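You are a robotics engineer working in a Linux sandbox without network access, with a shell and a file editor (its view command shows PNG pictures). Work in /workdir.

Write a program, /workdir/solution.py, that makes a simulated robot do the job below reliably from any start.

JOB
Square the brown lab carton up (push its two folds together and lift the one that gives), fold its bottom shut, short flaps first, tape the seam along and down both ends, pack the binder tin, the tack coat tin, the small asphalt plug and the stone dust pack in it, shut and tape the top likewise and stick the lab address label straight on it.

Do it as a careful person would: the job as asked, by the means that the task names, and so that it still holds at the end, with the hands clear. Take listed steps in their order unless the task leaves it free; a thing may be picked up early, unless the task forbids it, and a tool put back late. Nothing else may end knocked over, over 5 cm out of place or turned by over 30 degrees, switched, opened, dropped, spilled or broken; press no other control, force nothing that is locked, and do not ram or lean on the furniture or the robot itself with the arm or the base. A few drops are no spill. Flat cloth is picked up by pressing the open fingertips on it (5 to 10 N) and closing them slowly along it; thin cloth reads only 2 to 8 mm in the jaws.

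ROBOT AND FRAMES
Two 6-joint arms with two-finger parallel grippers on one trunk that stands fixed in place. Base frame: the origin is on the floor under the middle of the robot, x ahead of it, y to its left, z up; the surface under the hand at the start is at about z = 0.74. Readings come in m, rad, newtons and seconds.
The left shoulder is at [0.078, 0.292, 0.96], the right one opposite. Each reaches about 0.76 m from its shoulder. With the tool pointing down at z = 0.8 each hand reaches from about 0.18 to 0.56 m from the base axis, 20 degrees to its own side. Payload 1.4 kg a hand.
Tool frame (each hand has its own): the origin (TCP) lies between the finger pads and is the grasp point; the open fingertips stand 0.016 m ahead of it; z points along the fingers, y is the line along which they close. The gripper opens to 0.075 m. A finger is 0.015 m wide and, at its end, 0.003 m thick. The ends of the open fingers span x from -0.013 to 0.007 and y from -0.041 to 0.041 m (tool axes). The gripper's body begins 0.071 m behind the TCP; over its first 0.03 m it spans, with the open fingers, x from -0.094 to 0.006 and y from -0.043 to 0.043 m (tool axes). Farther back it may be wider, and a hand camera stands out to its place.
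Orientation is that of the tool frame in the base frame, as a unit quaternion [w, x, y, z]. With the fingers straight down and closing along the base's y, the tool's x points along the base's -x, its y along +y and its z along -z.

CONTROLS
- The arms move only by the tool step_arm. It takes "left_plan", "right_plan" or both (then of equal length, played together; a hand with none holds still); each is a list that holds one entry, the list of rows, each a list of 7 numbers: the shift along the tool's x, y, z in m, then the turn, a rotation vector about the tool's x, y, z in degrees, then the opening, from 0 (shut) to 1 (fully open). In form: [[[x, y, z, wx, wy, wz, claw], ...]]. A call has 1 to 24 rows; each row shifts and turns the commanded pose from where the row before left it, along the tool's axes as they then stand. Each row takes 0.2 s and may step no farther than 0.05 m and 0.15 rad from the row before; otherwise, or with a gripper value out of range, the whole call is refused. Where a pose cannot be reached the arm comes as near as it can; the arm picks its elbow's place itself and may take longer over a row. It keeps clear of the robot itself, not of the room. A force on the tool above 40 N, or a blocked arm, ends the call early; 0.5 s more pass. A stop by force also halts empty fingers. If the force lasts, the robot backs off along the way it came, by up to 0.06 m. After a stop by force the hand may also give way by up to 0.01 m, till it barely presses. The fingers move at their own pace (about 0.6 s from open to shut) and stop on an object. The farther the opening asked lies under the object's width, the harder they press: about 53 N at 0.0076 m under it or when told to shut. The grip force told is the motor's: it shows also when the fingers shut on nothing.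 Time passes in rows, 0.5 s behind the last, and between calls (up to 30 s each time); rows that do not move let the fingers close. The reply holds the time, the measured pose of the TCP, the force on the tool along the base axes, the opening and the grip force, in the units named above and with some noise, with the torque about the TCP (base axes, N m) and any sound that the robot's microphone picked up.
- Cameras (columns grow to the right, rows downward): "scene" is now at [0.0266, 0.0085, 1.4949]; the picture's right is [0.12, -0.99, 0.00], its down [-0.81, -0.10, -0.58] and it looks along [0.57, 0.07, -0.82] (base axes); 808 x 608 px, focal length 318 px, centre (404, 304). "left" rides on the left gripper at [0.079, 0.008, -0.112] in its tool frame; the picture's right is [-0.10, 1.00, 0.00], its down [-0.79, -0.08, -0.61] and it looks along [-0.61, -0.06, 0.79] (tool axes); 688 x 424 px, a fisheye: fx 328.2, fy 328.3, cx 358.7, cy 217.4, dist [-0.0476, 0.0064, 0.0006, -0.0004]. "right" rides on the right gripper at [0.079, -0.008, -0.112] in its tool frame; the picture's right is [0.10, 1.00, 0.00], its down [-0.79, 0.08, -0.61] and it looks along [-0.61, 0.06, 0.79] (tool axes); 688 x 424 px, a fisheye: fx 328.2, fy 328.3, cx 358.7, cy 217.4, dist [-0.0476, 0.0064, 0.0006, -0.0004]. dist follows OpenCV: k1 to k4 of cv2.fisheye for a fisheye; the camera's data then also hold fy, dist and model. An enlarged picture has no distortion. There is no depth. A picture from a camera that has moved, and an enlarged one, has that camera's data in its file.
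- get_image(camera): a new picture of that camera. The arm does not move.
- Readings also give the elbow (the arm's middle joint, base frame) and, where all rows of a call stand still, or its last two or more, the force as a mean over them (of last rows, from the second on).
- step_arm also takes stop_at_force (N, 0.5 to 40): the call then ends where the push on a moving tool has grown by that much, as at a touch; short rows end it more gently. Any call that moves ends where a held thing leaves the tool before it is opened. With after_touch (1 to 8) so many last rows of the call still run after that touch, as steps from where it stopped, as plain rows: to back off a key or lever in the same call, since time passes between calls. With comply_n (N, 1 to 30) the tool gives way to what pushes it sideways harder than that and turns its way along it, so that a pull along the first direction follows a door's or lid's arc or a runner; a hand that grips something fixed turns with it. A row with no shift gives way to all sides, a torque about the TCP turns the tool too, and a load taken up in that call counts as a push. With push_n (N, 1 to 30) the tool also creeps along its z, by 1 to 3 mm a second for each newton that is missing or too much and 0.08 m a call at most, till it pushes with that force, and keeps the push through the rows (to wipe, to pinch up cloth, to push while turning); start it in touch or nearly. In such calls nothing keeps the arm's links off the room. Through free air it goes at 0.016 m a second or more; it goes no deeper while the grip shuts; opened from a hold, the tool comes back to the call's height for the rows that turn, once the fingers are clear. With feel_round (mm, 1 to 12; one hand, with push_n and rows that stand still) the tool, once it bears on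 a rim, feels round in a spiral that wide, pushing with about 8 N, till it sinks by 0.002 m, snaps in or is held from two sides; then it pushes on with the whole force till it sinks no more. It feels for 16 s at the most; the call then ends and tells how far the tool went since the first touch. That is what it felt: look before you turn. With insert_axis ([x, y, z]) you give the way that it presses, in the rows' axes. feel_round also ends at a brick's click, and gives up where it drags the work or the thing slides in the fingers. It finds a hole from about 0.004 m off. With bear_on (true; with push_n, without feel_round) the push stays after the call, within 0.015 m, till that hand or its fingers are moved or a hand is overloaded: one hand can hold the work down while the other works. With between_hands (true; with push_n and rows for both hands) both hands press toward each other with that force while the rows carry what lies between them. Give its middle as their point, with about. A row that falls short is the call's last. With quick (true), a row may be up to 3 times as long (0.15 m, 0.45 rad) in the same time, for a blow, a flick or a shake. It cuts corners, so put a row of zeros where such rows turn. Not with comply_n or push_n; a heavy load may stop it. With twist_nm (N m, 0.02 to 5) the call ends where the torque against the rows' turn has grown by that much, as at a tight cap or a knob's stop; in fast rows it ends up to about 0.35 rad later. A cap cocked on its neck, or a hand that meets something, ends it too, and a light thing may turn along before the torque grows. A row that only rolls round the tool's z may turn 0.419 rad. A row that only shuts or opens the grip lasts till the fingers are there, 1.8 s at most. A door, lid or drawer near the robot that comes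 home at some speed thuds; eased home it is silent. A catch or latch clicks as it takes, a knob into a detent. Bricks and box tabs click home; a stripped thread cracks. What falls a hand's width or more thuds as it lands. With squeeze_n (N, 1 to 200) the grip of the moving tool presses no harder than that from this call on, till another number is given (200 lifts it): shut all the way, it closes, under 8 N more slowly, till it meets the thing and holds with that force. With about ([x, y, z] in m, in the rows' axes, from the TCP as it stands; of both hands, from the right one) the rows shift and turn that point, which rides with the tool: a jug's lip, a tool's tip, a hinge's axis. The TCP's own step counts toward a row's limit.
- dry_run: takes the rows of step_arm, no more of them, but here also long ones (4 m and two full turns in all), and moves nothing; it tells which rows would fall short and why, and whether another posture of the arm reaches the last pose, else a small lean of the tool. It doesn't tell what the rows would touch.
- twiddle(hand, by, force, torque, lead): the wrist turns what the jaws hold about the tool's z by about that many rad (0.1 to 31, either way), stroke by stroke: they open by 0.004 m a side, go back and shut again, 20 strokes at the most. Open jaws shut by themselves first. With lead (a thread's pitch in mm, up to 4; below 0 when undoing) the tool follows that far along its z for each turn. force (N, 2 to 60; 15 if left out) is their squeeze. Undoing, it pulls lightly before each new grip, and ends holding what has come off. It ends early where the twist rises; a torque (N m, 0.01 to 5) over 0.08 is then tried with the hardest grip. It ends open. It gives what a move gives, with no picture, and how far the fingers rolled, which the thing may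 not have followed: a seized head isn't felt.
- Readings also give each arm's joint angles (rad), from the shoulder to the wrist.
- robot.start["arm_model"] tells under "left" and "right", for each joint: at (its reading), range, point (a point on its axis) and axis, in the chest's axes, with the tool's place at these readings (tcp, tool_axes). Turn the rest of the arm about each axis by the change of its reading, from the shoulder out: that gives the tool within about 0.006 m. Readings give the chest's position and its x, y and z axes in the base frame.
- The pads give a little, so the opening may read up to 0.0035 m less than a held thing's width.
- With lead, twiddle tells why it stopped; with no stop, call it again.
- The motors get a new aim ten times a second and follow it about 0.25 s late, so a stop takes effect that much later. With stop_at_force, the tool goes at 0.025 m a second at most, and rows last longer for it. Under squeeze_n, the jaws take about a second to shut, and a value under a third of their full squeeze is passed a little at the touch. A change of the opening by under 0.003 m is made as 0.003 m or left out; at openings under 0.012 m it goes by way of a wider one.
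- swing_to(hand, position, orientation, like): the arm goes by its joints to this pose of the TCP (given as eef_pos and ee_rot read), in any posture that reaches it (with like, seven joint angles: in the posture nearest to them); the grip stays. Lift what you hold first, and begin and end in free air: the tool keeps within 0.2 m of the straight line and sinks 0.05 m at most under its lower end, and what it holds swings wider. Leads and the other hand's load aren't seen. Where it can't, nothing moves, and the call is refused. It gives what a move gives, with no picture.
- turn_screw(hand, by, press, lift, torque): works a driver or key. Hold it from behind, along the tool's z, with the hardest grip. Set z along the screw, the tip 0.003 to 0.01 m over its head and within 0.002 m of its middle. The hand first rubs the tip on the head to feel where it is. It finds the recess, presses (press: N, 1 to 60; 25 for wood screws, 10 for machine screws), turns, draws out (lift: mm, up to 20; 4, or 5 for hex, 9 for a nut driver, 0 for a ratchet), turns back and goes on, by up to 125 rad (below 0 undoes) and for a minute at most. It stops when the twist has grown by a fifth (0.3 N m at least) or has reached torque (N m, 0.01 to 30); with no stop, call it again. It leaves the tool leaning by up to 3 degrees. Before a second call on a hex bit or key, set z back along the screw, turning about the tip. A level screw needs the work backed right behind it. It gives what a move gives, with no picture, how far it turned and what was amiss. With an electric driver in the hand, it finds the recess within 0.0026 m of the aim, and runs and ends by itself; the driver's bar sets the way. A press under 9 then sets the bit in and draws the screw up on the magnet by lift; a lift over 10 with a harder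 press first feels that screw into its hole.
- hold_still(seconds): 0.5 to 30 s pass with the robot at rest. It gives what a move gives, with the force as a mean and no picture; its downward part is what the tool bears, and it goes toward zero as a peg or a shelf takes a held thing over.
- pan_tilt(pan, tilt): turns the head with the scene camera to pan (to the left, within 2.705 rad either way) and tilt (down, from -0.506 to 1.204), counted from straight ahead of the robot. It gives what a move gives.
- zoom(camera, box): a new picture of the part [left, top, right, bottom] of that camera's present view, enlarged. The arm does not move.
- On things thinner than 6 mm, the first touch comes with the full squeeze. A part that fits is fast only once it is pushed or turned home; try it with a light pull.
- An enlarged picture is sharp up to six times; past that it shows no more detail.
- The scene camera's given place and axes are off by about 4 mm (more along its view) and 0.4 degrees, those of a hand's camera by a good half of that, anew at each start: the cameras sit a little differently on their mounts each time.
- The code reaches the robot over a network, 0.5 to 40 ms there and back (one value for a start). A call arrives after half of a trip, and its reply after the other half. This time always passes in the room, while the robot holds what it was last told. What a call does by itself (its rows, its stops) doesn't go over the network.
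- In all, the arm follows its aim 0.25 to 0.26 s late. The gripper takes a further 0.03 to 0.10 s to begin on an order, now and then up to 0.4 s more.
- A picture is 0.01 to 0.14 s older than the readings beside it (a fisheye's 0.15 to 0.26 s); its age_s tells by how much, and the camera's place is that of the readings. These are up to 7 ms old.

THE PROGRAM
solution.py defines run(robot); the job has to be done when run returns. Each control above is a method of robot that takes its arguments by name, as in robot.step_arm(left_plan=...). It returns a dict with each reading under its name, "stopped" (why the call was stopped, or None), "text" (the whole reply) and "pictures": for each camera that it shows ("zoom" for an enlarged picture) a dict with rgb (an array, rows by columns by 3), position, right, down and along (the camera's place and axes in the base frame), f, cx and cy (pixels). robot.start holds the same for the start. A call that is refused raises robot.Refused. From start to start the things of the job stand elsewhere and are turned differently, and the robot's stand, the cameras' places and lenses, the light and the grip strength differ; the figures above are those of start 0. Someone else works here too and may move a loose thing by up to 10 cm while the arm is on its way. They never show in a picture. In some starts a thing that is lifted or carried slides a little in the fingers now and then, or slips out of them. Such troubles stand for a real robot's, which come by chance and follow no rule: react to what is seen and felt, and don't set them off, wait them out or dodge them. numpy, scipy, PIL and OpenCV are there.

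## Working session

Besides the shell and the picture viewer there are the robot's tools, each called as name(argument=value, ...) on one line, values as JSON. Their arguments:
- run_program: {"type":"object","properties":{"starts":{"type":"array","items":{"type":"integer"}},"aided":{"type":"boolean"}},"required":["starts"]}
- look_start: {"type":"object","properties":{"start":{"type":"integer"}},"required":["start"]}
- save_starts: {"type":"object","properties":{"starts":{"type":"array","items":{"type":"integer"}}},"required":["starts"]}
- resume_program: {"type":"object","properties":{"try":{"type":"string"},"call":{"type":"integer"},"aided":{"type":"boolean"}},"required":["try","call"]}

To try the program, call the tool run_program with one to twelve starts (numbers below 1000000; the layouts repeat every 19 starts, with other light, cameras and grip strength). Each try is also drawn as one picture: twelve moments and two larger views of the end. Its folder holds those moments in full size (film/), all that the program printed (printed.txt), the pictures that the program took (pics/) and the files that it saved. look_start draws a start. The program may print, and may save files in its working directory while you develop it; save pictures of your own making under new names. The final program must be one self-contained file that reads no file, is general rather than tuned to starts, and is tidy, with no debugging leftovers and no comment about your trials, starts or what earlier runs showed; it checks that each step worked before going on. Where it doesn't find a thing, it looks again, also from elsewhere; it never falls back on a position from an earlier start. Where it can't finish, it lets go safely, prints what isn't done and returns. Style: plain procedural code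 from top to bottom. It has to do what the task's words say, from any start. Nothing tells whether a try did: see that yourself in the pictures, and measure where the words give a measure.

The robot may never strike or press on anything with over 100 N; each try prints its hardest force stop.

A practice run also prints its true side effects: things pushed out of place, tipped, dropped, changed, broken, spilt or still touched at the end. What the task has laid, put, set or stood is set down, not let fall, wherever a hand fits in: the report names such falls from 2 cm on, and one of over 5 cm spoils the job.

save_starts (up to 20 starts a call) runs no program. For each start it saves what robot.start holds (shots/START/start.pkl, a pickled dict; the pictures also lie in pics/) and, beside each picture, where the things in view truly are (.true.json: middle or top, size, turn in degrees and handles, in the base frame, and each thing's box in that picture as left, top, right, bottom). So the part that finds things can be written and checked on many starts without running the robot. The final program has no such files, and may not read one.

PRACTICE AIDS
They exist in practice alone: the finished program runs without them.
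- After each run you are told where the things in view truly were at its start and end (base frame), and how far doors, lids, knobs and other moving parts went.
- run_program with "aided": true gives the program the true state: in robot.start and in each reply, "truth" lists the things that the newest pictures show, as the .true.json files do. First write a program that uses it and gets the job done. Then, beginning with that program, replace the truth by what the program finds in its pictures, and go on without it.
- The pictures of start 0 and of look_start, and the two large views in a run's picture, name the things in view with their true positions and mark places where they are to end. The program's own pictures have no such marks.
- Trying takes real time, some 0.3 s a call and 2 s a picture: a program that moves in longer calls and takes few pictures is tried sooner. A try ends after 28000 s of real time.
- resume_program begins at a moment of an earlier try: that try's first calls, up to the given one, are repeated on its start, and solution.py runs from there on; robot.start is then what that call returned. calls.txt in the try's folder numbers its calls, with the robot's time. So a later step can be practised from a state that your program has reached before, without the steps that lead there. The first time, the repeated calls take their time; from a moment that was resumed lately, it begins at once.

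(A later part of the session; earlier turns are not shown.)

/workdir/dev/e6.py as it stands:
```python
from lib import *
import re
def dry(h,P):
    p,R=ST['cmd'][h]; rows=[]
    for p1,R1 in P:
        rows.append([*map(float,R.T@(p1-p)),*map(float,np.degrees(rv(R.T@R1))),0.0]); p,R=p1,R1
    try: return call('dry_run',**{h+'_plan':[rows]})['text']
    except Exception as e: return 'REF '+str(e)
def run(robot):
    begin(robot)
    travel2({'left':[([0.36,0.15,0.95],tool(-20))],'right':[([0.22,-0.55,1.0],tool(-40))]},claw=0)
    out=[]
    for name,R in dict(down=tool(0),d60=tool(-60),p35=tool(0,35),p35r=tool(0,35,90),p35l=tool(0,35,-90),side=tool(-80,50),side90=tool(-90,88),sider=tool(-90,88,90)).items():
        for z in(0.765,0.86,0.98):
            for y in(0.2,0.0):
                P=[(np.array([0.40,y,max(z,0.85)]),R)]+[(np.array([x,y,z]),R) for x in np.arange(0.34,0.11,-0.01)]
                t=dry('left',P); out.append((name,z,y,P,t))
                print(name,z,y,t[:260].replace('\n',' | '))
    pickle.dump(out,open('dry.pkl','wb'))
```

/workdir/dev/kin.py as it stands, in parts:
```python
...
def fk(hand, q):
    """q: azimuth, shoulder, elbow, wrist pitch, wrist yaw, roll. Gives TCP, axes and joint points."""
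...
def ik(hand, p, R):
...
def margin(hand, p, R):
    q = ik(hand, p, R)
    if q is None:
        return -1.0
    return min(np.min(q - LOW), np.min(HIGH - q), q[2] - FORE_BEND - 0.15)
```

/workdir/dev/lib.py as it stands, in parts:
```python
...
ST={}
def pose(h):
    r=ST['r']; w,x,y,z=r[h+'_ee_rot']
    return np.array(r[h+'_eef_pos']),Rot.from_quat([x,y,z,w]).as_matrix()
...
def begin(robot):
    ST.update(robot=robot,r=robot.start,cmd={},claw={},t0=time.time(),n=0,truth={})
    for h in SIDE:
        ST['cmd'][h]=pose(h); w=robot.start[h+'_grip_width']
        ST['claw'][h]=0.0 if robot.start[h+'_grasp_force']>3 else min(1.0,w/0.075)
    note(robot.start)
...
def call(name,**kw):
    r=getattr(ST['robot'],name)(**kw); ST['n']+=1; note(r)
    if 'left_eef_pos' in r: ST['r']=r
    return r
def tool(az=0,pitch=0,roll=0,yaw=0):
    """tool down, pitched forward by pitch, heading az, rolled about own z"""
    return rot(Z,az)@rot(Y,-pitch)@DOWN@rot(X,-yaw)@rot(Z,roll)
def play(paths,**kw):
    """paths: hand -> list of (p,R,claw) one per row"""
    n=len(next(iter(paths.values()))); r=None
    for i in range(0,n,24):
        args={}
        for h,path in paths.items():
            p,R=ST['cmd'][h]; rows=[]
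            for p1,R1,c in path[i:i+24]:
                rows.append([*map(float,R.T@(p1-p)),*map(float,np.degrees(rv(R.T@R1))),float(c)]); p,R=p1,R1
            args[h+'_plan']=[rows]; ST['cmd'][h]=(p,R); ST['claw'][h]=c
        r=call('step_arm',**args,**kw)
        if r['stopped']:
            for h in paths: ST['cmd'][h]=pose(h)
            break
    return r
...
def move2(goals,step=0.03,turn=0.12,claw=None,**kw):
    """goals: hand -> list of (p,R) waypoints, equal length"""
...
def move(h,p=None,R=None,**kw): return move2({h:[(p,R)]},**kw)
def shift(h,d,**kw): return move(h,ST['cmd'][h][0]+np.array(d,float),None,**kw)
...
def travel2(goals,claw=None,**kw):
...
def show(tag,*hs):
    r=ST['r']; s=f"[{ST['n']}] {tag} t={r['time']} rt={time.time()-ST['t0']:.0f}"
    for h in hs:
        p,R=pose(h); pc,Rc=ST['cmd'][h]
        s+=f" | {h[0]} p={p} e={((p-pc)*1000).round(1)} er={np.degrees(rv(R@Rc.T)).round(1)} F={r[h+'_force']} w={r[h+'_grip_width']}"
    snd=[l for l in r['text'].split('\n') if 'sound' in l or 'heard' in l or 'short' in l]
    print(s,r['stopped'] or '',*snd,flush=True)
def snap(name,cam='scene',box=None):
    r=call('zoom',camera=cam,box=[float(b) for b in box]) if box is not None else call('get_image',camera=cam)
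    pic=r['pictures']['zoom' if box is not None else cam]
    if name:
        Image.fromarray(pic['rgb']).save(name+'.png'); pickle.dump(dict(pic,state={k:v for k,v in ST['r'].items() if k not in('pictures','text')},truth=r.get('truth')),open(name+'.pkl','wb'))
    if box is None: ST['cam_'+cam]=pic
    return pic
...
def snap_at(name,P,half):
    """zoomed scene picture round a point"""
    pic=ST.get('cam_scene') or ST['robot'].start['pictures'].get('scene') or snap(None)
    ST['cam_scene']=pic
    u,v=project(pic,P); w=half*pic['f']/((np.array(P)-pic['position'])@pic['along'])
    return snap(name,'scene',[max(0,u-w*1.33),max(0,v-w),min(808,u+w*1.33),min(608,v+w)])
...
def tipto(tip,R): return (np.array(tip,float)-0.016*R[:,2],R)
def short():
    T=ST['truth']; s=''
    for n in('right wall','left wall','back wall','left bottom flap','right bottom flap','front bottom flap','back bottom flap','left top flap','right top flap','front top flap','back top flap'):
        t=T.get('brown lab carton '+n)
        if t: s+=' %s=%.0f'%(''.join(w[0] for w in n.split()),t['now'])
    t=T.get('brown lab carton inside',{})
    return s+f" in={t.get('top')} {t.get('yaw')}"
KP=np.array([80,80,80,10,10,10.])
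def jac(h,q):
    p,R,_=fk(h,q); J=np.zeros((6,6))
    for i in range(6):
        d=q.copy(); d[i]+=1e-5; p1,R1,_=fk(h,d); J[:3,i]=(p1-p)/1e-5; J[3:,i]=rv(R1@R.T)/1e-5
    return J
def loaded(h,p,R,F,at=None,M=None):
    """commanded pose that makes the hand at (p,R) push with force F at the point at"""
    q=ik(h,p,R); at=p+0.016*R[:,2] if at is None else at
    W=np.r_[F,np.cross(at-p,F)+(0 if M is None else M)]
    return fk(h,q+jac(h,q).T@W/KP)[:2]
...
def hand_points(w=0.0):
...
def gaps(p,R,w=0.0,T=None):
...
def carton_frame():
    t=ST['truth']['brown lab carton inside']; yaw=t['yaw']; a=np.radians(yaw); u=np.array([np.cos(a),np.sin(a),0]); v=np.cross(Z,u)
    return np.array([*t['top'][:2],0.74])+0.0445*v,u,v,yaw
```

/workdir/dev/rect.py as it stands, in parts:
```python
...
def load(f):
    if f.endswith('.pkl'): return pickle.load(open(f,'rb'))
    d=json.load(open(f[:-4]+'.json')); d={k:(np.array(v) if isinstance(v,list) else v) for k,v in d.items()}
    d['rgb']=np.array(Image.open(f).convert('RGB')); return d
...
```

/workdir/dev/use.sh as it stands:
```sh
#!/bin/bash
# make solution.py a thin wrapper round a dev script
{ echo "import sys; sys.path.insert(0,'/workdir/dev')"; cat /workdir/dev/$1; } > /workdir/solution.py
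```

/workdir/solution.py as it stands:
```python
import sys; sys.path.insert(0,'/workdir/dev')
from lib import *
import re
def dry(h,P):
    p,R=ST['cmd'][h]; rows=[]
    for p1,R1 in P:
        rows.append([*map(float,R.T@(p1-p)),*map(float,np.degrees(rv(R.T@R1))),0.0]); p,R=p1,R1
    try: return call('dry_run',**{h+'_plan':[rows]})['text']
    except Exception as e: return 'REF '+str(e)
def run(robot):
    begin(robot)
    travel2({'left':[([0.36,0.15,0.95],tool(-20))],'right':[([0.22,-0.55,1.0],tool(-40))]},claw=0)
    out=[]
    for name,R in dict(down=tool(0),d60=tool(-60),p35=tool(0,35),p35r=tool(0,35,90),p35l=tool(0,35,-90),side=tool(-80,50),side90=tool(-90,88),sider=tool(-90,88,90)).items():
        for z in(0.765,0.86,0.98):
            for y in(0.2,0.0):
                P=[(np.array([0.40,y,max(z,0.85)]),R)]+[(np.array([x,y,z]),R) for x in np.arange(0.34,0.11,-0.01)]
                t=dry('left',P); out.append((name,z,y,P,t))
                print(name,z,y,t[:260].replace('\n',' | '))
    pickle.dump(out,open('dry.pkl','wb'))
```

run_program(starts=[15])

```text
start 15: the program ran to its end; ended at 5 s after 49 calls; force stops 0; side effects: none; picture: runs/015_start15/film.png
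truly, at the start (base frame, m): brown lab carton middle [0.371, 0.133, 0.742], turned -97.0 degrees; binder tin middle [0.568, 0.136, 0.758], turned -117.0 degrees; brown lab carton inside top [0.327, 0.138, 0.828], turned -97.0 degrees; tack coat tin middle [0.683, -0.219, 0.758], turned -133.0 degrees; small asphalt plug middle [0.639, -0.422, 0.759], turned 140.0 degrees; stone dust pack middle [0.604, 0.483, 0.757], turned 136.0 degrees; lab address label middle [0.438, 0.444, 0.815], turned -106.0 degrees; brown lab carton back bottom flap middle [0.258, -0.025, 0.752], turned to 0.0 degrees (shut 90.0, open 0.0); brown lab carton back wall middle [0.351, -0.036, 0.752], turned to 178.0 degrees (shut 90.0, open 0.0); label feeder middle [0.463, 0.437, 0.777], turned -106.0 degrees; brown lab carton left wall middle [0.376, 0.173, 0.749], turned to 2.0 degrees (shut 90.0, open 0.0); brown lab carton left bottom flap middle [0.286, 0.183, 0.749], turned to 0.0 degrees (shut 90.0, open 0.0); brown lab carton back top flap middle [0.444, -0.047, 0.752], turned to 0.0 degrees (shut 90.0, open 0.0); brown lab carton left top flap middle [0.465, 0.162, 0.749], turned to 0.0 degrees (shut 90.0, open 0.0); brown lab carton front bottom flap middle [0.278, 0.144, 0.742], turned to 0.0 degrees (shut 90.0, open 0.0); brown lab carton front top flap middle [0.464, 0.122, 0.742], turned to 0.0 degrees (shut 90.0, open 0.0)
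truly, at the end (base frame, m): brown lab carton middle [0.371, 0.133, 0.742], turned -97.0 degrees; binder tin middle [0.568, 0.136, 0.758], turned -117.0 degrees; brown lab carton inside top [0.327, 0.138, 0.828], turned -97.0 degrees; tack coat tin middle [0.683, -0.219, 0.758], turned -133.0 degrees; small asphalt plug middle [0.639, -0.422, 0.759], turned 140.0 degrees; stone dust pack middle [0.604, 0.483, 0.757], turned 136.0 degrees; lab address label middle [0.438, 0.444, 0.815], turned -106.0 degrees; brown lab carton left wall middle [0.376, 0.173, 0.749], turned to 2.0 degrees (shut 90.0, open 0.0); brown lab carton left bottom flap middle [0.286, 0.183, 0.749], turned to 0.0 degrees (shut 90.0, open 0.0); brown lab carton front bottom flap middle [0.278, 0.144, 0.742], turned to 0.0 degrees (shut 90.0, open 0.0); brown lab carton left top flap middle [0.465, 0.162, 0.749], turned to 0.0 degrees (shut 90.0, open 0.0); brown lab carton front top flap middle [0.464, 0.122, 0.742], turned to 0.0 degrees (shut 90.0, open 0.0); brown lab carton back wall middle [0.351, -0.036, 0.752], turned to 178.0 degrees (shut 90.0, open 0.0); brown lab carton back bottom flap middle [0.258, -0.025, 0.752], turned to 0.0 degrees (shut 90.0, open 0.0); brown lab carton back top flap middle [0.444, -0.047, 0.752], turned to 0.0 degrees (shut 90.0, open 0.0); brown lab carton right wall middle [0.346, -0.076, 0.745], turned to 2.0 degrees (shut 90.0, open 0.0)
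truly, parts that move: brown lab carton back bottom flap turns from 90 (shut) to 0 (open) degrees: 0 at the start, 0 to 0 on the way, 0 at the end; brown lab carton back wall turns from 90 (shut) to 0 (open) degrees: 178 at the start, 178 to 178 on the way, 178 at the end; brown lab carton left wall turns from 90 (shut) to 0 (open) degrees: 2 at the start, 2 to 2 on the way, 2 at the end; brown lab carton left bottom flap turns from 90 (shut) to 0 (open) degrees: 0 at the start, 0 to 0 on the way, 0 at the end; brown lab carton back top flap turns from 90 (shut) to 0 (open) degrees: 0 at the start, 0 to 0 on the way, 0 at the end; brown lab carton left top flap turns from 90 (shut) to 0 (open) degrees: 0 at the start, 0 to 0 on the way, 0 at the end; brown lab carton front bottom flap turns from 90 (shut) to 0 (open) degrees: 0 at the start, 0 to 0 on the way, 0 at the end; brown lab carton front top flap turns from 90 (shut) to 0 (open) degrees: 0 at the start, 0 to 0 on the way, 0 at the end
 rows must be a list of 1 to 24 entries
d60 0.86 0.2 REF the rows must be a list of 1 to 24 entries
d60 0.86 0.0 REF the rows must be a list of 1 to 24 entries
d60 0.98 0.2 REF the rows must be a list of 1 to 24 entries
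d60 0.98 0.0 REF the rows must be a list of 1 to 24 entries
p35 0.765 0.2 REF the rows must be a list of 1 to 24 entries
p35 0.765 0.0 REF the rows must be a list of 1 to 24 entries
p35 0.86 0.2 REF the rows must be a list of 1 to 24 entries
p35 0.86 0.0 REF the rows must be a list of 1 to 24 entries
p35 0.98 0.2 REF the rows must be a list of 1 to 24 entries
p35 0.98 0.0 REF the rows must be a list of 1 to 24 entries
p35r 0.765 0.2 REF the rows must be a list of 1 to 24 entries
p35r 0.765 0.0 REF the rows must be a list of 1 to 24 entries
p35r 0.86 0.2 REF the rows must be a list of 1 to 24 entries
p35r 0.86 0.0 REF the rows must be a list of 1 to 24 entries
p35r 0.98 0.2 REF the rows must be a list of 1 to 24 entries
p35r 0.98 0.0 REF the rows must be a list of 1 to 24 entries
p35l 0.765 0.2 REF the rows must be a list of 1 to 24 entries
p35l 0.765 0.0 REF the rows must be a list of 1 to 24 entries
p35l 0.86 0.2 REF the rows must be a list of 1 to 24 entries
p35l 0.86 0.0 REF the rows must be a list of 1 to 24 entries
p35l 0.98 0.2 REF the rows must be a list of 1 to 24 entries
p35l 0.98 0.0 REF the rows must be a list of 1 to 24 entries
side 0.765 0.2 REF the rows must be a list of 1 to 24 entries
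side 0.765 0.0 REF the rows must be a list of 1 to 24 entries
side 0.86 0.2 REF the rows must be a list of 1 to 24 entries
side 0.86 0.0 REF the rows must be a list of 1 to 24 entries
side 0.98 0.2 REF the rows must be a list of 1 to 24 entries
side 0.98 0.0 REF the rows must be a list of 1 to 24 entries
side90 0.765 0.2 REF the rows must be a list of 1 to 24 entries
side90 0.765 0.0 REF the rows must be a list of 1 to 24 entries
side90 0.86 0.2 REF the rows must be a list of 1 to 24 entries
side90 0.86 0.0 REF the rows must be a list of 1 to 24 entries
side90 0.98 0.2 REF the rows must be a list of 1 to 24 entries
side90 0.98 0.0 REF the rows must be a list of 1 to 24 entries
sider 0.765 0.2 REF the rows must be a list of 1 to 24 entries
sider 0.765 0.0 REF the rows must be a list of 1 to 24 entries
sider 0.86 0.2 REF the rows must be a list of 1 to 24 entries
sider 0.86 0.0 REF the rows must be a list of 1 to 24 entries
sider 0.98 0.2 REF the rows must be a list of 1 to 24 entries
sider 0.98 0.0 REF the rows must be a list of 1 to 24 entries
```

```bash
cd /workdir; sed -i 's/np.arange(0.34,0.11,-0.01)/np.arange(0.33,0.115,-0.01)/; s/print(name,z,y,t\[:260\].replace(.\\n.,. | .))/pass/' dev/e6.py; grep -n "pass" dev/e6.py; dev/use.sh e6.py
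```

```text
18:                pass
```

run_program(starts=[15])

```text
start 15: the program ran to its end; ended at 5 s after 49 calls; force stops 0; side effects: none; picture: runs/016_start15/film.png
truly, at the start (base frame, m): brown lab carton middle [0.371, 0.133, 0.742], turned -97.0 degrees; binder tin middle [0.568, 0.136, 0.758], turned -117.0 degrees; brown lab carton inside top [0.327, 0.138, 0.828], turned -97.0 degrees; tack coat tin middle [0.683, -0.219, 0.758], turned -133.0 degrees; small asphalt plug middle [0.639, -0.422, 0.759], turned 140.0 degrees; stone dust pack middle [0.604, 0.483, 0.757], turned 136.0 degrees; lab address label middle [0.438, 0.444, 0.815], turned -106.0 degrees; brown lab carton back bottom flap middle [0.258, -0.025, 0.752], turned to 0.0 degrees (shut 90.0, open 0.0); brown lab carton back wall middle [0.351, -0.036, 0.752], turned to 178.0 degrees (shut 90.0, open 0.0); label feeder middle [0.463, 0.437, 0.777], turned -106.0 degrees; brown lab carton left wall middle [0.376, 0.173, 0.749], turned to 2.0 degrees (shut 90.0, open 0.0); brown lab carton left bottom flap middle [0.286, 0.183, 0.749], turned to 0.0 degrees (shut 90.0, open 0.0); brown lab carton back top flap middle [0.444, -0.047, 0.752], turned to 0.0 degrees (shut 90.0, open 0.0); brown lab carton left top flap middle [0.465, 0.162, 0.749], turned to 0.0 degrees (shut 90.0, open 0.0); brown lab carton front bottom flap middle [0.278, 0.144, 0.742], turned to 0.0 degrees (shut 90.0, open 0.0); brown lab carton front top flap middle [0.464, 0.122, 0.742], turned to 0.0 degrees (shut 90.0, open 0.0)
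truly, at the end (base frame, m): brown lab carton middle [0.371, 0.133, 0.742], turned -97.0 degrees; binder tin middle [0.568, 0.136, 0.758], turned -117.0 degrees; brown lab carton inside top [0.327, 0.138, 0.828], turned -97.0 degrees; tack coat tin middle [0.683, -0.219, 0.758], turned -133.0 degrees; small asphalt plug middle [0.639, -0.422, 0.759], turned 140.0 degrees; stone dust pack middle [0.604, 0.483, 0.757], turned 136.0 degrees; lab address label middle [0.438, 0.444, 0.815], turned -106.0 degrees; brown lab carton left wall middle [0.376, 0.173, 0.749], turned to 2.0 degrees (shut 90.0, open 0.0); brown lab carton left bottom flap middle [0.286, 0.183, 0.749], turned to 0.0 degrees (shut 90.0, open 0.0); brown lab carton front bottom flap middle [0.278, 0.144, 0.742], turned to 0.0 degrees (shut 90.0, open 0.0); brown lab carton left top flap middle [0.465, 0.162, 0.749], turned to 0.0 degrees (shut 90.0, open 0.0); brown lab carton front top flap middle [0.464, 0.122, 0.742], turned to 0.0 degrees (shut 90.0, open 0.0); brown lab carton back wall middle [0.351, -0.036, 0.752], turned to 178.0 degrees (shut 90.0, open 0.0); brown lab carton back bottom flap middle [0.258, -0.025, 0.752], turned to 0.0 degrees (shut 90.0, open 0.0); brown lab carton back top flap middle [0.444, -0.047, 0.752], turned to 0.0 degrees (shut 90.0, open 0.0); brown lab carton right wall middle [0.346, -0.076, 0.745], turned to 2.0 degrees (shut 90.0, open 0.0)
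truly, parts that move: brown lab carton back bottom flap turns from 90 (shut) to 0 (open) degrees: 0 at the start, 0 to 0 on the way, 0 at the end; brown lab carton back wall turns from 90 (shut) to 0 (open) degrees: 178 at the start, 178 to 178 on the way, 178 at the end; brown lab carton left wall turns from 90 (shut) to 0 (open) degrees: 2 at the start, 2 to 2 on the way, 2 at the end; brown lab carton left bottom flap turns from 90 (shut) to 0 (open) degrees: 0 at the start, 0 to 0 on the way, 0 at the end; brown lab carton back top flap turns from 90 (shut) to 0 (open) degrees: 0 at the start, 0 to 0 on the way, 0 at the end; brown lab carton left top flap turns from 90 (shut) to 0 (open) degrees: 0 at the start, 0 to 0 on the way, 0 at the end; brown lab carton front bottom flap turns from 90 (shut) to 0 (open) degrees: 0 at the start, 0 to 0 on the way, 0 at the end; brown lab carton front top flap turns from 90 (shut) to 0 (open) degrees: 0 at the start, 0 to 0 on the way, 0 at the end
```

```bash
cd /workdir; python3 - <<'E'
import pickle,re
out=pickle.load(open('runs/016_start15/dry.pkl','rb'))
print(out[1][4][:900]); print(out[13][4][:900])
E
```

```text
left hand would fall short: row 19, 20, 21, 22, 23 (row 19: the arm would meet the robot's body; short by 0.011 m and 0.0 rad; no clear posture reaches the last pose from here)
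left hand would fall short: row 4, 5, 6, 7, 8, 9, 10, 11, 12, 13, 14, 15, 16, 17, 18, 19, 20, 21, 22, 23 (row 4: the arm would meet the robot's body; short by 0.009 m and 0.0 rad; no clear posture reaches the last pose from here)
```

```bash
cd /workdir; python3 - <<'E'
import sys; sys.path.insert(0,'/workdir/dev')
from lib import *
import pickle,re
out=pickle.load(open('runs/016_start15/dry.pkl','rb'))
for name,z,y,P,t in out:
    m=re.search(r'\(row (\d+): (.*?);',t)
    if not m: print(name,z,y,'ok',t[:50]); continue
    i=int(m[1])-1; p,R=P[i]; q=ik('left',p,R)
    if q is None: print(name,z,y,'x=%.2f'%p[0],m[2][:30]); continue
    _,_,(s,e,w,c)=fk('left',q); H=p+hand_points(0)@R.T; k=H[:,0].argmin()
    print(name,z,y,'x=%.2f'%p[0],m[2][:34],'mg %.2f'%margin('left',p,R),'w',w.round(3),'c',c.round(3),'hmin',H[k].round(3))
E
```

```text
down 0.765 0.2 x=0.18 the arm would meet the robot's bod mg 0.37 w [0.224 0.2   1.005] c [0.224 0.2   0.931] hmin [0.08 0.18 0.9 ]
down 0.765 0.0 x=0.16 the arm would meet the robot's bod mg 0.94 w [0.204 0.    1.005] c [ 0.204 -0.     0.931] hmin [ 0.06 -0.02  0.9 ]
down 0.86 0.2 x=0.16 the arm would meet the robot's bod mg 0.51 w [0.204 0.2   1.1  ] c [0.204 0.2   1.026] hmin [0.06  0.18  0.995]
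down 0.86 0.0 x=0.16 the arm would meet the robot's bod mg 0.65 w [0.204 0.    1.1  ] c [ 0.204 -0.     1.026] hmin [ 0.06  -0.02   0.995]
down 0.98 0.2 ok every row is in reach
down 0.98 0.0 x=0.40 joint 4 at its end (1 is at th
d60 0.765 0.2 x=0.19 the arm would meet the robot's bod mg 0.43 w [0.212 0.162 1.005] c [0.212 0.162 0.931] hmin [0.123 0.277 0.9  ]
d60 0.765 0.0 x=0.19 the arm would meet the robot's bod mg 0.92 w [ 0.212 -0.038  1.005] c [ 0.212 -0.038  0.931] hmin [0.123 0.077 0.9  ]
d60 0.86 0.2 x=0.16 the arm would meet the robot's bod mg 0.53 w [0.182 0.162 1.1  ] c [0.182 0.162 1.026] hmin [0.093 0.277 0.995]
d60 0.86 0.0 x=0.16 the arm would meet the robot's bod mg 0.61 w [ 0.182 -0.038  1.1  ] c [ 0.182 -0.038  1.026] hmin [0.093 0.077 0.995]
d60 0.98 0.2 ok every row is in reach
d60 0.98 0.0 x=0.40 joint 4 at its end (1 is at th
p35 0.765 0.2 x=0.31 the arm would meet the robot's bod mg 0.30 w [0.216 0.218 0.989] c [0.251 0.2   0.926] hmin [0.151 0.18  0.818]
p35 0.765 0.0 x=0.31 the arm would meet the robot's bod mg 0.97 w [0.237 0.022 0.996] c [ 0.251 -0.     0.926] hmin [ 0.151 -0.02   0.818]
p35 0.86 0.2 x=0.19 the arm would meet the robot's bod mg 0.26 w [0.115 0.223 1.09 ] c [0.131 0.2   1.021] hmin [0.031 0.18  0.913]
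p35 0.86 0.0 x=0.16 the arm would meet the robot's bod mg 0.65 w [0.1   0.007 1.095] c [0.101 0.    1.021] hmin [ 0.001 -0.02   0.913]
p35 0.98 0.2 ok every row is in reach
p35 0.98 0.0 x=0.13 the arm would meet the robot's bod mg 0.26 w [0.071 0.002 1.215] c [ 0.071 -0.     1.141] hmin [-0.029 -0.02   1.033]
p35r 0.765 0.2 x=0.25 the arm would meet the robot's bod mg 0.16 w [0.14  0.178 0.97 ] c [0.155 0.156 0.901] hmin [0.101 0.143 0.905]
p35r 0.765 0.0 x=0.25 the arm would meet the robot's bod mg 0.95 w [ 0.151 -0.031  0.974] c [ 0.155 -0.044  0.901] hmin [ 0.101 -0.057  0.905]
p35r 0.86 0.2 x=0.19 the arm would meet the robot's bod mg 0.30 w [0.092 0.168 1.069] c [0.095 0.156 0.996] hmin [0.041 0.143 1.   ]
p35r 0.86 0.0 x=0.16 the arm would meet the robot's bod mg 0.76 w [ 0.065 -0.043  1.07 ] c [ 0.065 -0.044  0.996] hmin [ 0.011 -0.057  1.   ]
p35r 0.98 0.2 x=0.13 the arm would meet the robot's bod mg 0.11 w [0.033 0.147 1.19 ] c [0.035 0.156 1.116] hmin [-0.019  0.143  1.12 ]
p35r 0.98 0.0 ok every row is in reach
p35l 0.765 0.2 x=0.28 joint 3 at its end (1 is at the sh mg -0.03 w [0.148 0.26  0.964] c [0.185 0.244 0.901] hmin [0.131 0.257 0.905]
p35l 0.765 0.0 x=0.40 joint 6 at its end (1 is at the sh mg -0.22 w [0.282 0.067 1.053] c [0.305 0.044 0.986] hmin [0.251 0.057 0.99 ]
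p35l 0.86 0.2 x=0.23 joint 6 at its end (1 is at the sh mg -0.06 w [0.106 0.266 1.061] c [0.135 0.244 0.996] hmin [0.081 0.257 1.   ]
p35l 0.86 0.0 x=0.40 joint 6 at its end (1 is at the sh mg -0.22 w [0.282 0.067 1.063] c [0.305 0.044 0.996] hmin [0.251 0.057 1.   ]
p35l 0.98 0.2 x=0.23 joint 6 at its end (1 is at the sh mg -0.06 w [0.106 0.266 1.181] c [0.135 0.244 1.116] hmin [0.081 0.257 1.12 ]
p35l 0.98 0.0 x=0.40 joint 6 at its end (1 is at the sh mg -0.22 w [0.282 0.067 1.183] c [0.305 0.044 1.116] hmin [0.251 0.057 1.12 ]
side 0.765 0.2 x=0.20 the arm would meet the robot's bod mg 0.01 w [0.166 0.298 0.978] c [0.183 0.298 0.906] hmin [0.132 0.344 0.894]
side 0.765 0.0 x=0.20 the arm would meet the robot's bod mg 0.31 w [0.154 0.145 0.955] c [0.183 0.098 0.906] hmin [0.132 0.144 0.894]
side 0.86 0.2 x=0.16 the arm would meet the robot's bod mg 0.14 w [0.125 0.298 1.072] c [0.143 0.298 1.001] hmin [0.092 0.344 0.989]
side 0.86 0.0 x=0.16 the arm would meet the robot's bod mg 0.33 w [0.122 0.149 1.049] c [0.143 0.098 1.001] hmin [0.092 0.144 0.989]
side 0.98 0.2 ok every row is in reach
side 0.98 0.0 ok every row is in reach
side90 0.765 0.2 x=0.40 joint 6 at its end (1 is at the sh mg -0.90 w [0.471 0.378 0.913] c [0.4   0.365 0.9  ] hmin [0.342 0.257 0.948]
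side90 0.765 0.0 x=0.33 joint 4 at its end (1 is at the sh mg -0.32 w [0.264 0.198 0.821] c [0.33  0.165 0.815] hmin [0.272 0.057 0.863]
side90 0.86 0.2 x=0.40 joint 6 at its end (1 is at the sh mg -0.90 w [0.471 0.378 0.923] c [0.4   0.365 0.91 ] hmin [0.342 0.257 0.958]
side90 0.86 0.0 x=0.31 joint 4 at its end (1 is at the sh mg -0.10 w [0.245 0.2   0.915] c [0.31  0.165 0.91 ] hmin [0.252 0.057 0.958]
side90 0.98 0.2 x=0.40 joint 4, 6 at its end (1 is at the mg -0.90 w [0.471 0.378 1.043] c [0.4   0.365 1.03 ] hmin [0.342 0.257 1.078]
side90 0.98 0.0 ok every row is in reach
sider 0.765 0.2 x=0.40 joint 6 at its end (1 is at the sh mg -0.15 w [0.427 0.382 0.868] c [0.356 0.366 0.856] hmin [0.3   0.306 0.819]
sider 0.765 0.0 x=0.40 joint 4 at its end (1 is at the sh mg -0.13 w [0.289 0.196 0.862] c [0.356 0.166 0.856] hmin [0.3   0.106 0.819]
sider 0.86 0.2 x=0.40 joint 6 at its end (1 is at the sh mg -0.17 w [0.427 0.382 0.878] c [0.356 0.366 0.866] hmin [0.3   0.306 0.829]
sider 0.86 0.0 x=0.40 joint 4 at its end (1 is at the sh mg -0.10 w [0.289 0.196 0.872] c [0.356 0.166 0.866] hmin [0.3   0.106 0.829]
sider 0.98 0.2 x=0.40 joint 6 at its end (1 is at the sh mg -0.49 w [0.427 0.382 0.998] c [0.356 0.366 0.986] hmin [0.3   0.306 0.949]
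sider 0.98 0.0 x=0.20 joint 3 at its end (1 is at the sh mg -0.03 w [0.113 0.226 0.989] c [0.156 0.166 0.986] hmin [0.1   0.106 0.949]
```

```bash
cd /workdir
cat >> dev/lib.py <<'E'
def wrist_force(h,at=None):
    """force that the hand exerts at the point at (fingertip), from the wrist's deflection; only the part across the arm"""
    p,R=pose(h); q=ik(h,p,R); qc=ik(h,*ST['cmd'][h]); J=jac(h,q); at=p+0.016*R[:,2] if at is None else at
    Jp=J[:3]+np.cross(J[3:].T,at-p).T
    tau=KP*(qc-q); W=np.array([.04,.04,.04,1,1,1])[:,None]
    return np.linalg.lstsq(W*Jp.T,W[:,0]*tau,rcond=None)[0],tau
def body_ok(p,R,w=0):
    P=p+hand_points(w)@R.T
    return not np.any((P[:,0]<0.157)&(P[:,2]<0.872))
E
cat > dev/e7.py <<'E'
from lib import *
def run(robot):
    begin(robot)
    ST['claw']={'left':0,'right':0}
    snap(None); c,u,v,yaw=carton_frame(); F=np.array([u,v,Z])
    RL=tool(yaw+90,0,0); hold=c+0.02*u+0.0*v+0.012*Z
    K=c+0.2*u+0.0505*v+0.012*Z   # crease of the back top flap
    RR=tool(yaw+90,-6)
    e=K+0.085*v
    print(gaps(*tipto(e+0.02*v-0.012*Z,RR)),margin('right',*tipto(e+0.02*v+0.08*Z,RR)))
    travel2({'left':[tipto(hold+0.05*Z,RL)],'right':[tipto(e+0.02*v+0.05*Z,RR)]},claw=0)
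    move2({'left':[loaded('left',*tipto(hold,RL),-10*Z)],'right':[tipto(e+0.02*v-0.011*Z,RR)]},step=0.015); show('down','left','right')
    print(F@wrist_force('right')[0])
    for a in(0,5,12,20,30,45,60,75,90,105,120):
        d=v*np.cos(np.radians(a))+Z*np.sin(np.radians(a))
        tip=K+(0.085-(0.012 if a<50 else 0.006))*d+0.008*v-0.008*Z-(0.012*Z if a>50 else 0)
        move('right',*tipto(tip,RR),step=0.01)
        f,tau=wrist_force('right'); snap(None) if a in(12,30,60,90,120) else None
        print(a,(F@f).round(1),tau.round(2),F@(pose('right')[0]+0.016*RR[:,2]-K),short())
    snap_at('a',c+0.085*u,0.25)
    shift('right',0.06*v+0.02*Z); snap_at('b',c+0.085*u,0.25); print(short())
    call('hold_still',seconds=10); snap(None); print(short())
E
dev/use.sh e7.py
```

```text
(no output)
```

resume_program(try="012_start15", call=4, aided=true)

```text
start 15: the program crashed; ended at 6 s after 1 calls; force stops 0; side effects: none; picture: runs/017_start15/film.png
truly, at the start (base frame, m): brown lab carton middle [0.371, 0.133, 0.742], turned -97.0 degrees; binder tin middle [0.568, 0.136, 0.758], turned -117.0 degrees; brown lab carton inside top [0.327, 0.138, 0.828], turned -97.0 degrees; tack coat tin middle [0.683, -0.219, 0.758], turned -133.0 degrees; small asphalt plug middle [0.639, -0.422, 0.759], turned 140.0 degrees; stone dust pack middle [0.604, 0.483, 0.757], turned 136.0 degrees; lab address label middle [0.438, 0.444, 0.815], turned -106.0 degrees; brown lab carton back bottom flap middle [0.258, -0.025, 0.752], turned to 0.0 degrees (shut 90.0, open 0.0); brown lab carton back wall middle [0.351, -0.036, 0.752], turned to 178.0 degrees (shut 90.0, open 0.0); label feeder middle [0.463, 0.437, 0.777], turned -106.0 degrees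; brown lab carton left wall middle [0.376, 0.173, 0.749], turned to 2.0 degrees (shut 90.0, open 0.0); brown lab carton left bottom flap middle [0.286, 0.183, 0.749], turned to 0.0 degrees (shut 90.0, open 0.0); brown lab carton back top flap middle [0.444, -0.047, 0.752], turned to 0.0 degrees (shut 90.0, open 0.0); brown lab carton left top flap middle [0.465, 0.162, 0.749], turned to 0.0 degrees (shut 90.0, open 0.0); brown lab carton front bottom flap middle [0.278, 0.144, 0.742], turned to 0.0 degrees (shut 90.0, open 0.0); brown lab carton front top flap middle [0.464, 0.122, 0.742], turned to 0.0 degrees (shut 90.0, open 0.0)
truly, at the end (base frame, m): brown lab carton middle [0.374, 0.159, 0.742], turned -97.0 degrees; binder tin middle [0.568, 0.136, 0.758], turned -117.0 degrees; brown lab carton inside top [0.33, 0.165, 0.828], turned -97.0 degrees; tack coat tin middle [0.683, -0.219, 0.758], turned -133.0 degrees; small asphalt plug middle [0.639, -0.422, 0.759], turned 140.0 degrees; stone dust pack middle [0.604, 0.483, 0.757], turned 136.0 degrees; lab address label middle [0.438, 0.444, 0.815], turned -106.0 degrees; brown lab carton left wall middle [0.379, 0.199, 0.749], turned to 2.0 degrees (shut 90.0, open 0.0); brown lab carton back wall middle [0.353, -0.009, 0.752], turned to 178.0 degrees (shut 90.0, open 0.0); brown lab carton back top flap middle [0.447, -0.021, 0.752], turned to 0.0 degrees (shut 90.0, open 0.0); brown lab carton left bottom flap middle [0.29, 0.21, 0.749], turned to 0.0 degrees (shut 90.0, open 0.0); brown lab carton left top flap middle [0.468, 0.188, 0.749], turned to 0.0 degrees (shut 90.0, open 0.0); brown lab carton back bottom flap middle [0.26, 0.002, 0.752], turned to 0.0 degrees (shut 90.0, open 0.0); brown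 lab carton front bottom flap middle [0.281, 0.171, 0.742], turned to 0.0 degrees (shut 90.0, open 0.0); brown lab carton front top flap middle [0.467, 0.148, 0.742], turned to 0.0 degrees (shut 90.0, open 0.0); red tape gun middle [0.37, -0.275, 0.769], turned 10.0 degrees
truly, parts that move: brown lab carton back bottom flap turns from 90 (shut) to 0 (open) degrees: 0 at the start, 0 to 0 on the way, 0 at the end; brown lab carton back wall turns from 90 (shut) to 0 (open) degrees: 178 at the start, 178 to 178 on the way, 178 at the end; brown lab carton left wall turns from 90 (shut) to 0 (open) degrees: 2 at the start, 2 to 2 on the way, 2 at the end; brown lab carton left bottom flap turns from 90 (shut) to 0 (open) degrees: 0 at the start, 0 to 0 on the way, 0 at the end; brown lab carton back top flap turns from 90 (shut) to 0 (open) degrees: 0 at the start, 0 to 0 on the way, 0 at the end; brown lab carton left top flap turns from 90 (shut) to 0 (open) degrees: 0 at the start, 0 to 0 on the way, 0 at the end; brown lab carton front bottom flap turns from 90 (shut) to 0 (open) degrees: 0 at the start, 0 to 0 on the way, 0 at the end; brown lab carton front top flap turns from 90 (shut) to 0 (open) degrees: 0 at the start, 0 to 0 on the way, 0 at the end
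{'label': 0.404, 'gun': 0.126, 'items': 0.097} -1.0
Traceback (most recent call last):
  File "solution.py", line 12, in run
    travel2({'left':[tipto(hold+0.05*Z,RL)],'right':[tipto(e+0.02*v+0.05*Z,RR)]},claw=0)
    ~~~~~~~^^^^^^^^^^^^^^^^^^^^^^^^^^^^^^^^^^^^^^^^^^^^^^^^^^^^^^^^^^^^^^^^^^^^^^^^^^^^^
  File "/workdir/dev/lib.py", line 76, in travel2
    b=(np.array(p,float),R); P+=jpath(h,cur,b,**kw); cur=b
                                ~~~~~^^^^^^^^^^^^^^
  File "/workdir/dev/lib.py", line 64, in jpath
    assert qb is not None, ('unreachable',h,b[0])
           ^^^^^^^^^^^^^^
AssertionError: ('unreachable', 'right', array([ 0.5058, -0.0581,  0.8179]))
```

```bash
cd /workdir; cat >> dev/lib.py <<'E'
def apart(a,b,wa=0,wb=0):
    from scipy.spatial import cKDTree
    return round(float(cKDTree(a[0]+hand_points(wa)@a[1].T).query(b[0]+hand_points(wb)@b[1].T)[0].min()),3)
def tip(h):
    p,R=pose(h); return p+0.016*R[:,2]
def cs(a): return np.cos(np.radians(a)),np.sin(np.radians(a))
E
cat > dev/e7.py <<'E'
from lib import *
def run(robot):
    begin(robot)
    ST['claw']={'left':0,'right':0}
    snap(None); c,u,v,yaw=carton_frame(); F=np.array([u,v,Z])
    RR=tool(yaw+90+80,0,0); hold=c+0.25*u+0.02*v+0.014*Z
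    K=c+0.15*u-0.0505*v+0.012*Z   # crease of the back bottom flap
    RL=tool(yaw+90,14,90)
    e=K-0.085*v
    print(body_ok(*tipto(e-0.012*v-0.012*Z,RL)),margin('left',*tipto(e-0.012*v+0.08*Z,RL)),margin('right',*tipto(hold,RR)),apart(tipto(hold,RR),tipto(K+0.06*Z,RL)))
    travel2({'right':[tipto(hold+0.05*Z,RR)],'left':[tipto(c+0.07*Z-0.05*v,RL),tipto(e-0.012*v+0.05*Z,RL)]},claw=0)
    move2({'right':[loaded('right',*tipto(hold,RR),-10*Z)],'left':[tipto(e-0.012*v-0.013*Z,RL)]},step=0.015); show('down','left','right')
    print(F@wrist_force('left')[0])
    for a in(0,5,12,20,30,45,60,75,90,105):
        d=-v*cs(a)[0]+Z*cs(a)[1]
        t=K+(0.085-0.012)*d-0.004*v-0.012*Z
        move('left',*tipto(t,RL),step=0.01)
        f,tau=wrist_force('left'); snap(None) if a in(12,30,60,90,105) else None
        print(a,(F@f).round(1),tau.round(2),F@(tip('left')-K),short())
    snap_at('a',c+0.085*u,0.25)
    shift('left',-0.06*v+0.02*Z); snap_at('b',c+0.085*u,0.25); print(short())
    call('hold_still',seconds=10); snap(None); print(short())
E
dev/use.sh e7.py
```

```text
(no output)
```

resume_program(try="012_start15", call=4, aided=true)

```text
start 15: the program ran to its end; ended at 32 s after 23 calls; force stops 0; side effects: none; picture: runs/018_start15/film.png
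truly, at the start (base frame, m): brown lab carton middle [0.371, 0.133, 0.742], turned -97.0 degrees; binder tin middle [0.568, 0.136, 0.758], turned -117.0 degrees; brown lab carton inside top [0.327, 0.138, 0.828], turned -97.0 degrees; tack coat tin middle [0.683, -0.219, 0.758], turned -133.0 degrees; small asphalt plug middle [0.639, -0.422, 0.759], turned 140.0 degrees; stone dust pack middle [0.604, 0.483, 0.757], turned 136.0 degrees; lab address label middle [0.438, 0.444, 0.815], turned -106.0 degrees; brown lab carton back bottom flap middle [0.258, -0.025, 0.752], turned to 0.0 degrees (shut 90.0, open 0.0); brown lab carton back wall middle [0.351, -0.036, 0.752], turned to 178.0 degrees (shut 90.0, open 0.0); label feeder middle [0.463, 0.437, 0.777], turned -106.0 degrees; brown lab carton left wall middle [0.376, 0.173, 0.749], turned to 2.0 degrees (shut 90.0, open 0.0); brown lab carton left bottom flap middle [0.286, 0.183, 0.749], turned to 0.0 degrees (shut 90.0, open 0.0); brown lab carton back top flap middle [0.444, -0.047, 0.752], turned to 0.0 degrees (shut 90.0, open 0.0); brown lab carton left top flap middle [0.465, 0.162, 0.749], turned to 0.0 degrees (shut 90.0, open 0.0); brown lab carton front bottom flap middle [0.278, 0.144, 0.742], turned to 0.0 degrees (shut 90.0, open 0.0); brown lab carton front top flap middle [0.464, 0.122, 0.742], turned to 0.0 degrees (shut 90.0, open 0.0)
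truly, at the end (base frame, m): brown lab carton middle [0.374, 0.159, 0.742], turned -97.0 degrees; binder tin middle [0.568, 0.136, 0.758], turned -117.0 degrees; brown lab carton inside top [0.33, 0.165, 0.828], turned -97.0 degrees; tack coat tin middle [0.683, -0.219, 0.758], turned -133.0 degrees; small asphalt plug middle [0.639, -0.422, 0.759], turned 140.0 degrees; stone dust pack middle [0.604, 0.483, 0.757], turned 136.0 degrees; lab address label middle [0.438, 0.444, 0.815], turned -106.0 degrees; brown lab carton right wall middle [0.349, -0.049, 0.745], turned to 2.0 degrees (shut 90.0, open 0.0); brown lab carton right top flap middle [0.438, -0.06, 0.745], turned to 0.0 degrees (shut 90.0, open 0.0); brown lab carton back wall middle [0.353, -0.009, 0.752], turned to 178.0 degrees (shut 90.0, open 0.0); brown lab carton back top flap middle [0.447, -0.021, 0.752], turned to 0.0 degrees (shut 90.0, open 0.0); brown lab carton right bottom flap middle [0.259, -0.038, 0.745], turned to -0.0 degrees (shut 90.0, open 0.0); brown lab carton back bottom flap middle [0.26, 0.002, 0.752], turned to 0.0 degrees (shut 90.0, open 0.0); red tape gun middle [0.37, -0.275, 0.769], turned 10.0 degrees; brown lab carton front bottom flap middle [0.281, 0.171, 0.742], turned to 0.0 degrees (shut 90.0, open 0.0); brown lab carton left bottom flap middle [0.29, 0.21, 0.749], turned to 0.0 degrees (shut 90.0, open 0.0)
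truly, parts that move: brown lab carton back bottom flap turns from 90 (shut) to 0 (open) degrees: 0 at the start, 0 to 0 on the way, 0 at the end; brown lab carton back wall turns from 90 (shut) to 0 (open) degrees: 178 at the start, 178 to 178 on the way, 178 at the end; brown lab carton left wall turns from 90 (shut) to 0 (open) degrees: 2 at the start, 2 to 2 on the way, 2 at the end; brown lab carton left bottom flap turns from 90 (shut) to 0 (open) degrees: 0 at the start, 0 to 0 on the way, 0 at the end; brown lab carton back top flap turns from 90 (shut) to 0 (open) degrees: 0 at the start, 0 to 0 on the way, 0 at the end; brown lab carton left top flap turns from 90 (shut) to 0 (open) degrees: 0 at the start, 0 to 0 on the way, 0 at the end; brown lab carton front bottom flap turns from 90 (shut) to 0 (open) degrees: 0 at the start, 0 to 0 on the way, 0 at the end; brown lab carton front top flap turns from 90 (shut) to 0 (open) degrees: 0 at the start, 0 to 0 on the way, 0 at the end
False 0.8452662999069032 0.8169700308731118 0.007
[3] down t=10.9 rt=6 | l p=[0.2109 0.039  0.8153] e=[ 5.3  9.9 60.8] er=[ 0.3 -0.  -0.6] F=[0.5, 0.5, 0.3] w=0.0 | r p=[ 0.3631 -0.0894  0.8107] e=[ 8.7  3.5 61.1] er=[ 0.5 -2.  -0.5] F=[-6.5, -4.0, 1.4] w=0.0  left hand out of reach, approached as far as the arm can: row 1 (row 1: the arm would meet the robot's body; short by 0.012 m and 0.0 rad)
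[  0.0269  14.3166 -38.8227]
0 [ -0.1  14.  -36.8] [-1.72 15.08  1.48 -2.01 -0.06 -0.32] [-0.0107 -0.0726  0.0491]  lw=2 bw=178 lbf=0 fbf=0 bbf=0 ltf=0 ftf=0 btf=0 in=[0.33, 0.165, 0.828] -97.0
5 [  0.1  13.1 -34.3] [-1.81 13.61  2.17 -2.03 -0.06 -0.33] [-0.0121 -0.0728  0.0518]  lw=2 bw=178 lbf=0 fbf=0 bbf=0 ltf=0 ftf=0 btf=0 in=[0.33, 0.165, 0.828] -97.0
12 [  0.3  13.2 -34.1] [-1.83 13.14  2.96 -2.07 -0.06 -0.32] [-0.0119 -0.0712  0.061 ]  lw=2 bw=178 lbf=0 fbf=0 bbf=0 ltf=0 ftf=0 btf=0 in=[0.33, 0.165, 0.828] -97.0
20 [  0.4  13.1 -33.4] [-1.73 12.33  3.86 -2.11 -0.07 -0.3 ] [-0.0118 -0.0686  0.0705]  lw=2 bw=178 lbf=0 fbf=0 bbf=0 ltf=0 ftf=0 btf=0 in=[0.33, 0.165, 0.828] -97.0
30 [  0.6  12.9 -32.5] [-1.62 11.79  4.39 -2.12 -0.08 -0.29] [-0.0121 -0.064   0.082 ]  lw=2 bw=178 lbf=0 fbf=0 bbf=0 ltf=0 ftf=0 btf=0 in=[0.33, 0.165, 0.828] -97.0
45 [  0.8  12.6 -30.5] [-1.77 10.6   5.66 -2.12 -0.1  -0.31] [-0.0122 -0.0514  0.0973]  lw=2 bw=178 lbf=0 fbf=0 bbf=0 ltf=0 ftf=0 btf=0 in=[0.33, 0.165, 0.828] -97.0
60 [  0.9  12.6 -29.3] [-1.84 10.3   6.35 -2.06 -0.1  -0.33] [-0.0113 -0.0352  0.111 ]  lw=2 bw=178 lbf=0 fbf=0 bbf=0 ltf=0 ftf=0 btf=0 in=[0.33, 0.165, 0.828] -97.0
75 [  0.8  12.7 -28.5] [-1.31  9.52  7.09 -2.07 -0.11 -0.26] [-0.0097 -0.0194  0.1188]  lw=2 bw=178 lbf=0 fbf=0 bbf=0 ltf=0 ftf=0 btf=0 in=[0.33, 0.165, 0.828] -97.0
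90 [ -0.3  13.3 -31.2] [ 2.01 11.91  2.54 -1.88 -0.17  0.16] [-0.0095 -0.0195  0.1191]  lw=2 bw=178 lbf=0 fbf=0 bbf=0 ltf=0 ftf=0 btf=0 in=[0.33, 0.165, 0.828] -97.0
105 [ -1.4  14.7 -35.8] [ 5.1  15.28 -1.92 -1.82 -0.23  0.54] [-0.0095 -0.0195  0.1191]  lw=2 bw=178 lbf=0 fbf=0 bbf=0 ltf=0 ftf=0 btf=0 in=[0.33, 0.165, 0.828] -97.0
 lw=2 bw=178 lbf=0 fbf=0 bbf=0 ltf=0 ftf=0 btf=0 in=[0.33, 0.165, 0.828] -97.0
 lw=2 bw=178 lbf=0 fbf=0 bbf=0 ltf=0 ftf=0 btf=0 in=[0.33, 0.165, 0.828] -97.0
```

```bash
cd /workdir; python3 - <<'E'
s=open('dev/lib.py').read()
s=s.replace("""        if r['stopped']:
            for h in paths: ST['cmd'][h]=pose(h)
            break""","""        if 'out of reach' in r['text']:
            raise RuntimeError([l for l in r['text'].split('\\n') if 'out of reach' in l])
        if r['stopped']:
            for h in paths: ST['cmd'][h]=pose(h)
            break""")
open('dev/lib.py','w').write(s)
s=open('dev/e7.py').read()
s=s.replace("    ST['claw']={'left':0,'right':0}\n","    travel2({'left':[([0.3,0.4,1.0],tool(0))],'right':[([0.3,-0.4,1.0],tool(0))]},claw=0)\n")
s=s.replace("RR=tool(yaw+90+80,0,0); hold=c+0.25*u+0.02*v+0.014*Z","RR=tool(yaw+90+80,0,0); hold=c+0.275*u+0.01*v+0.014*Z").replace("tool(yaw+90,14,90)","tool(yaw+90,24,90)").replace("K=c+0.15*u","K=c+0.14*u")
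open('dev/e7.py','w').write(s)
E
dev/use.sh e7.py
```

```text
(no output)
```

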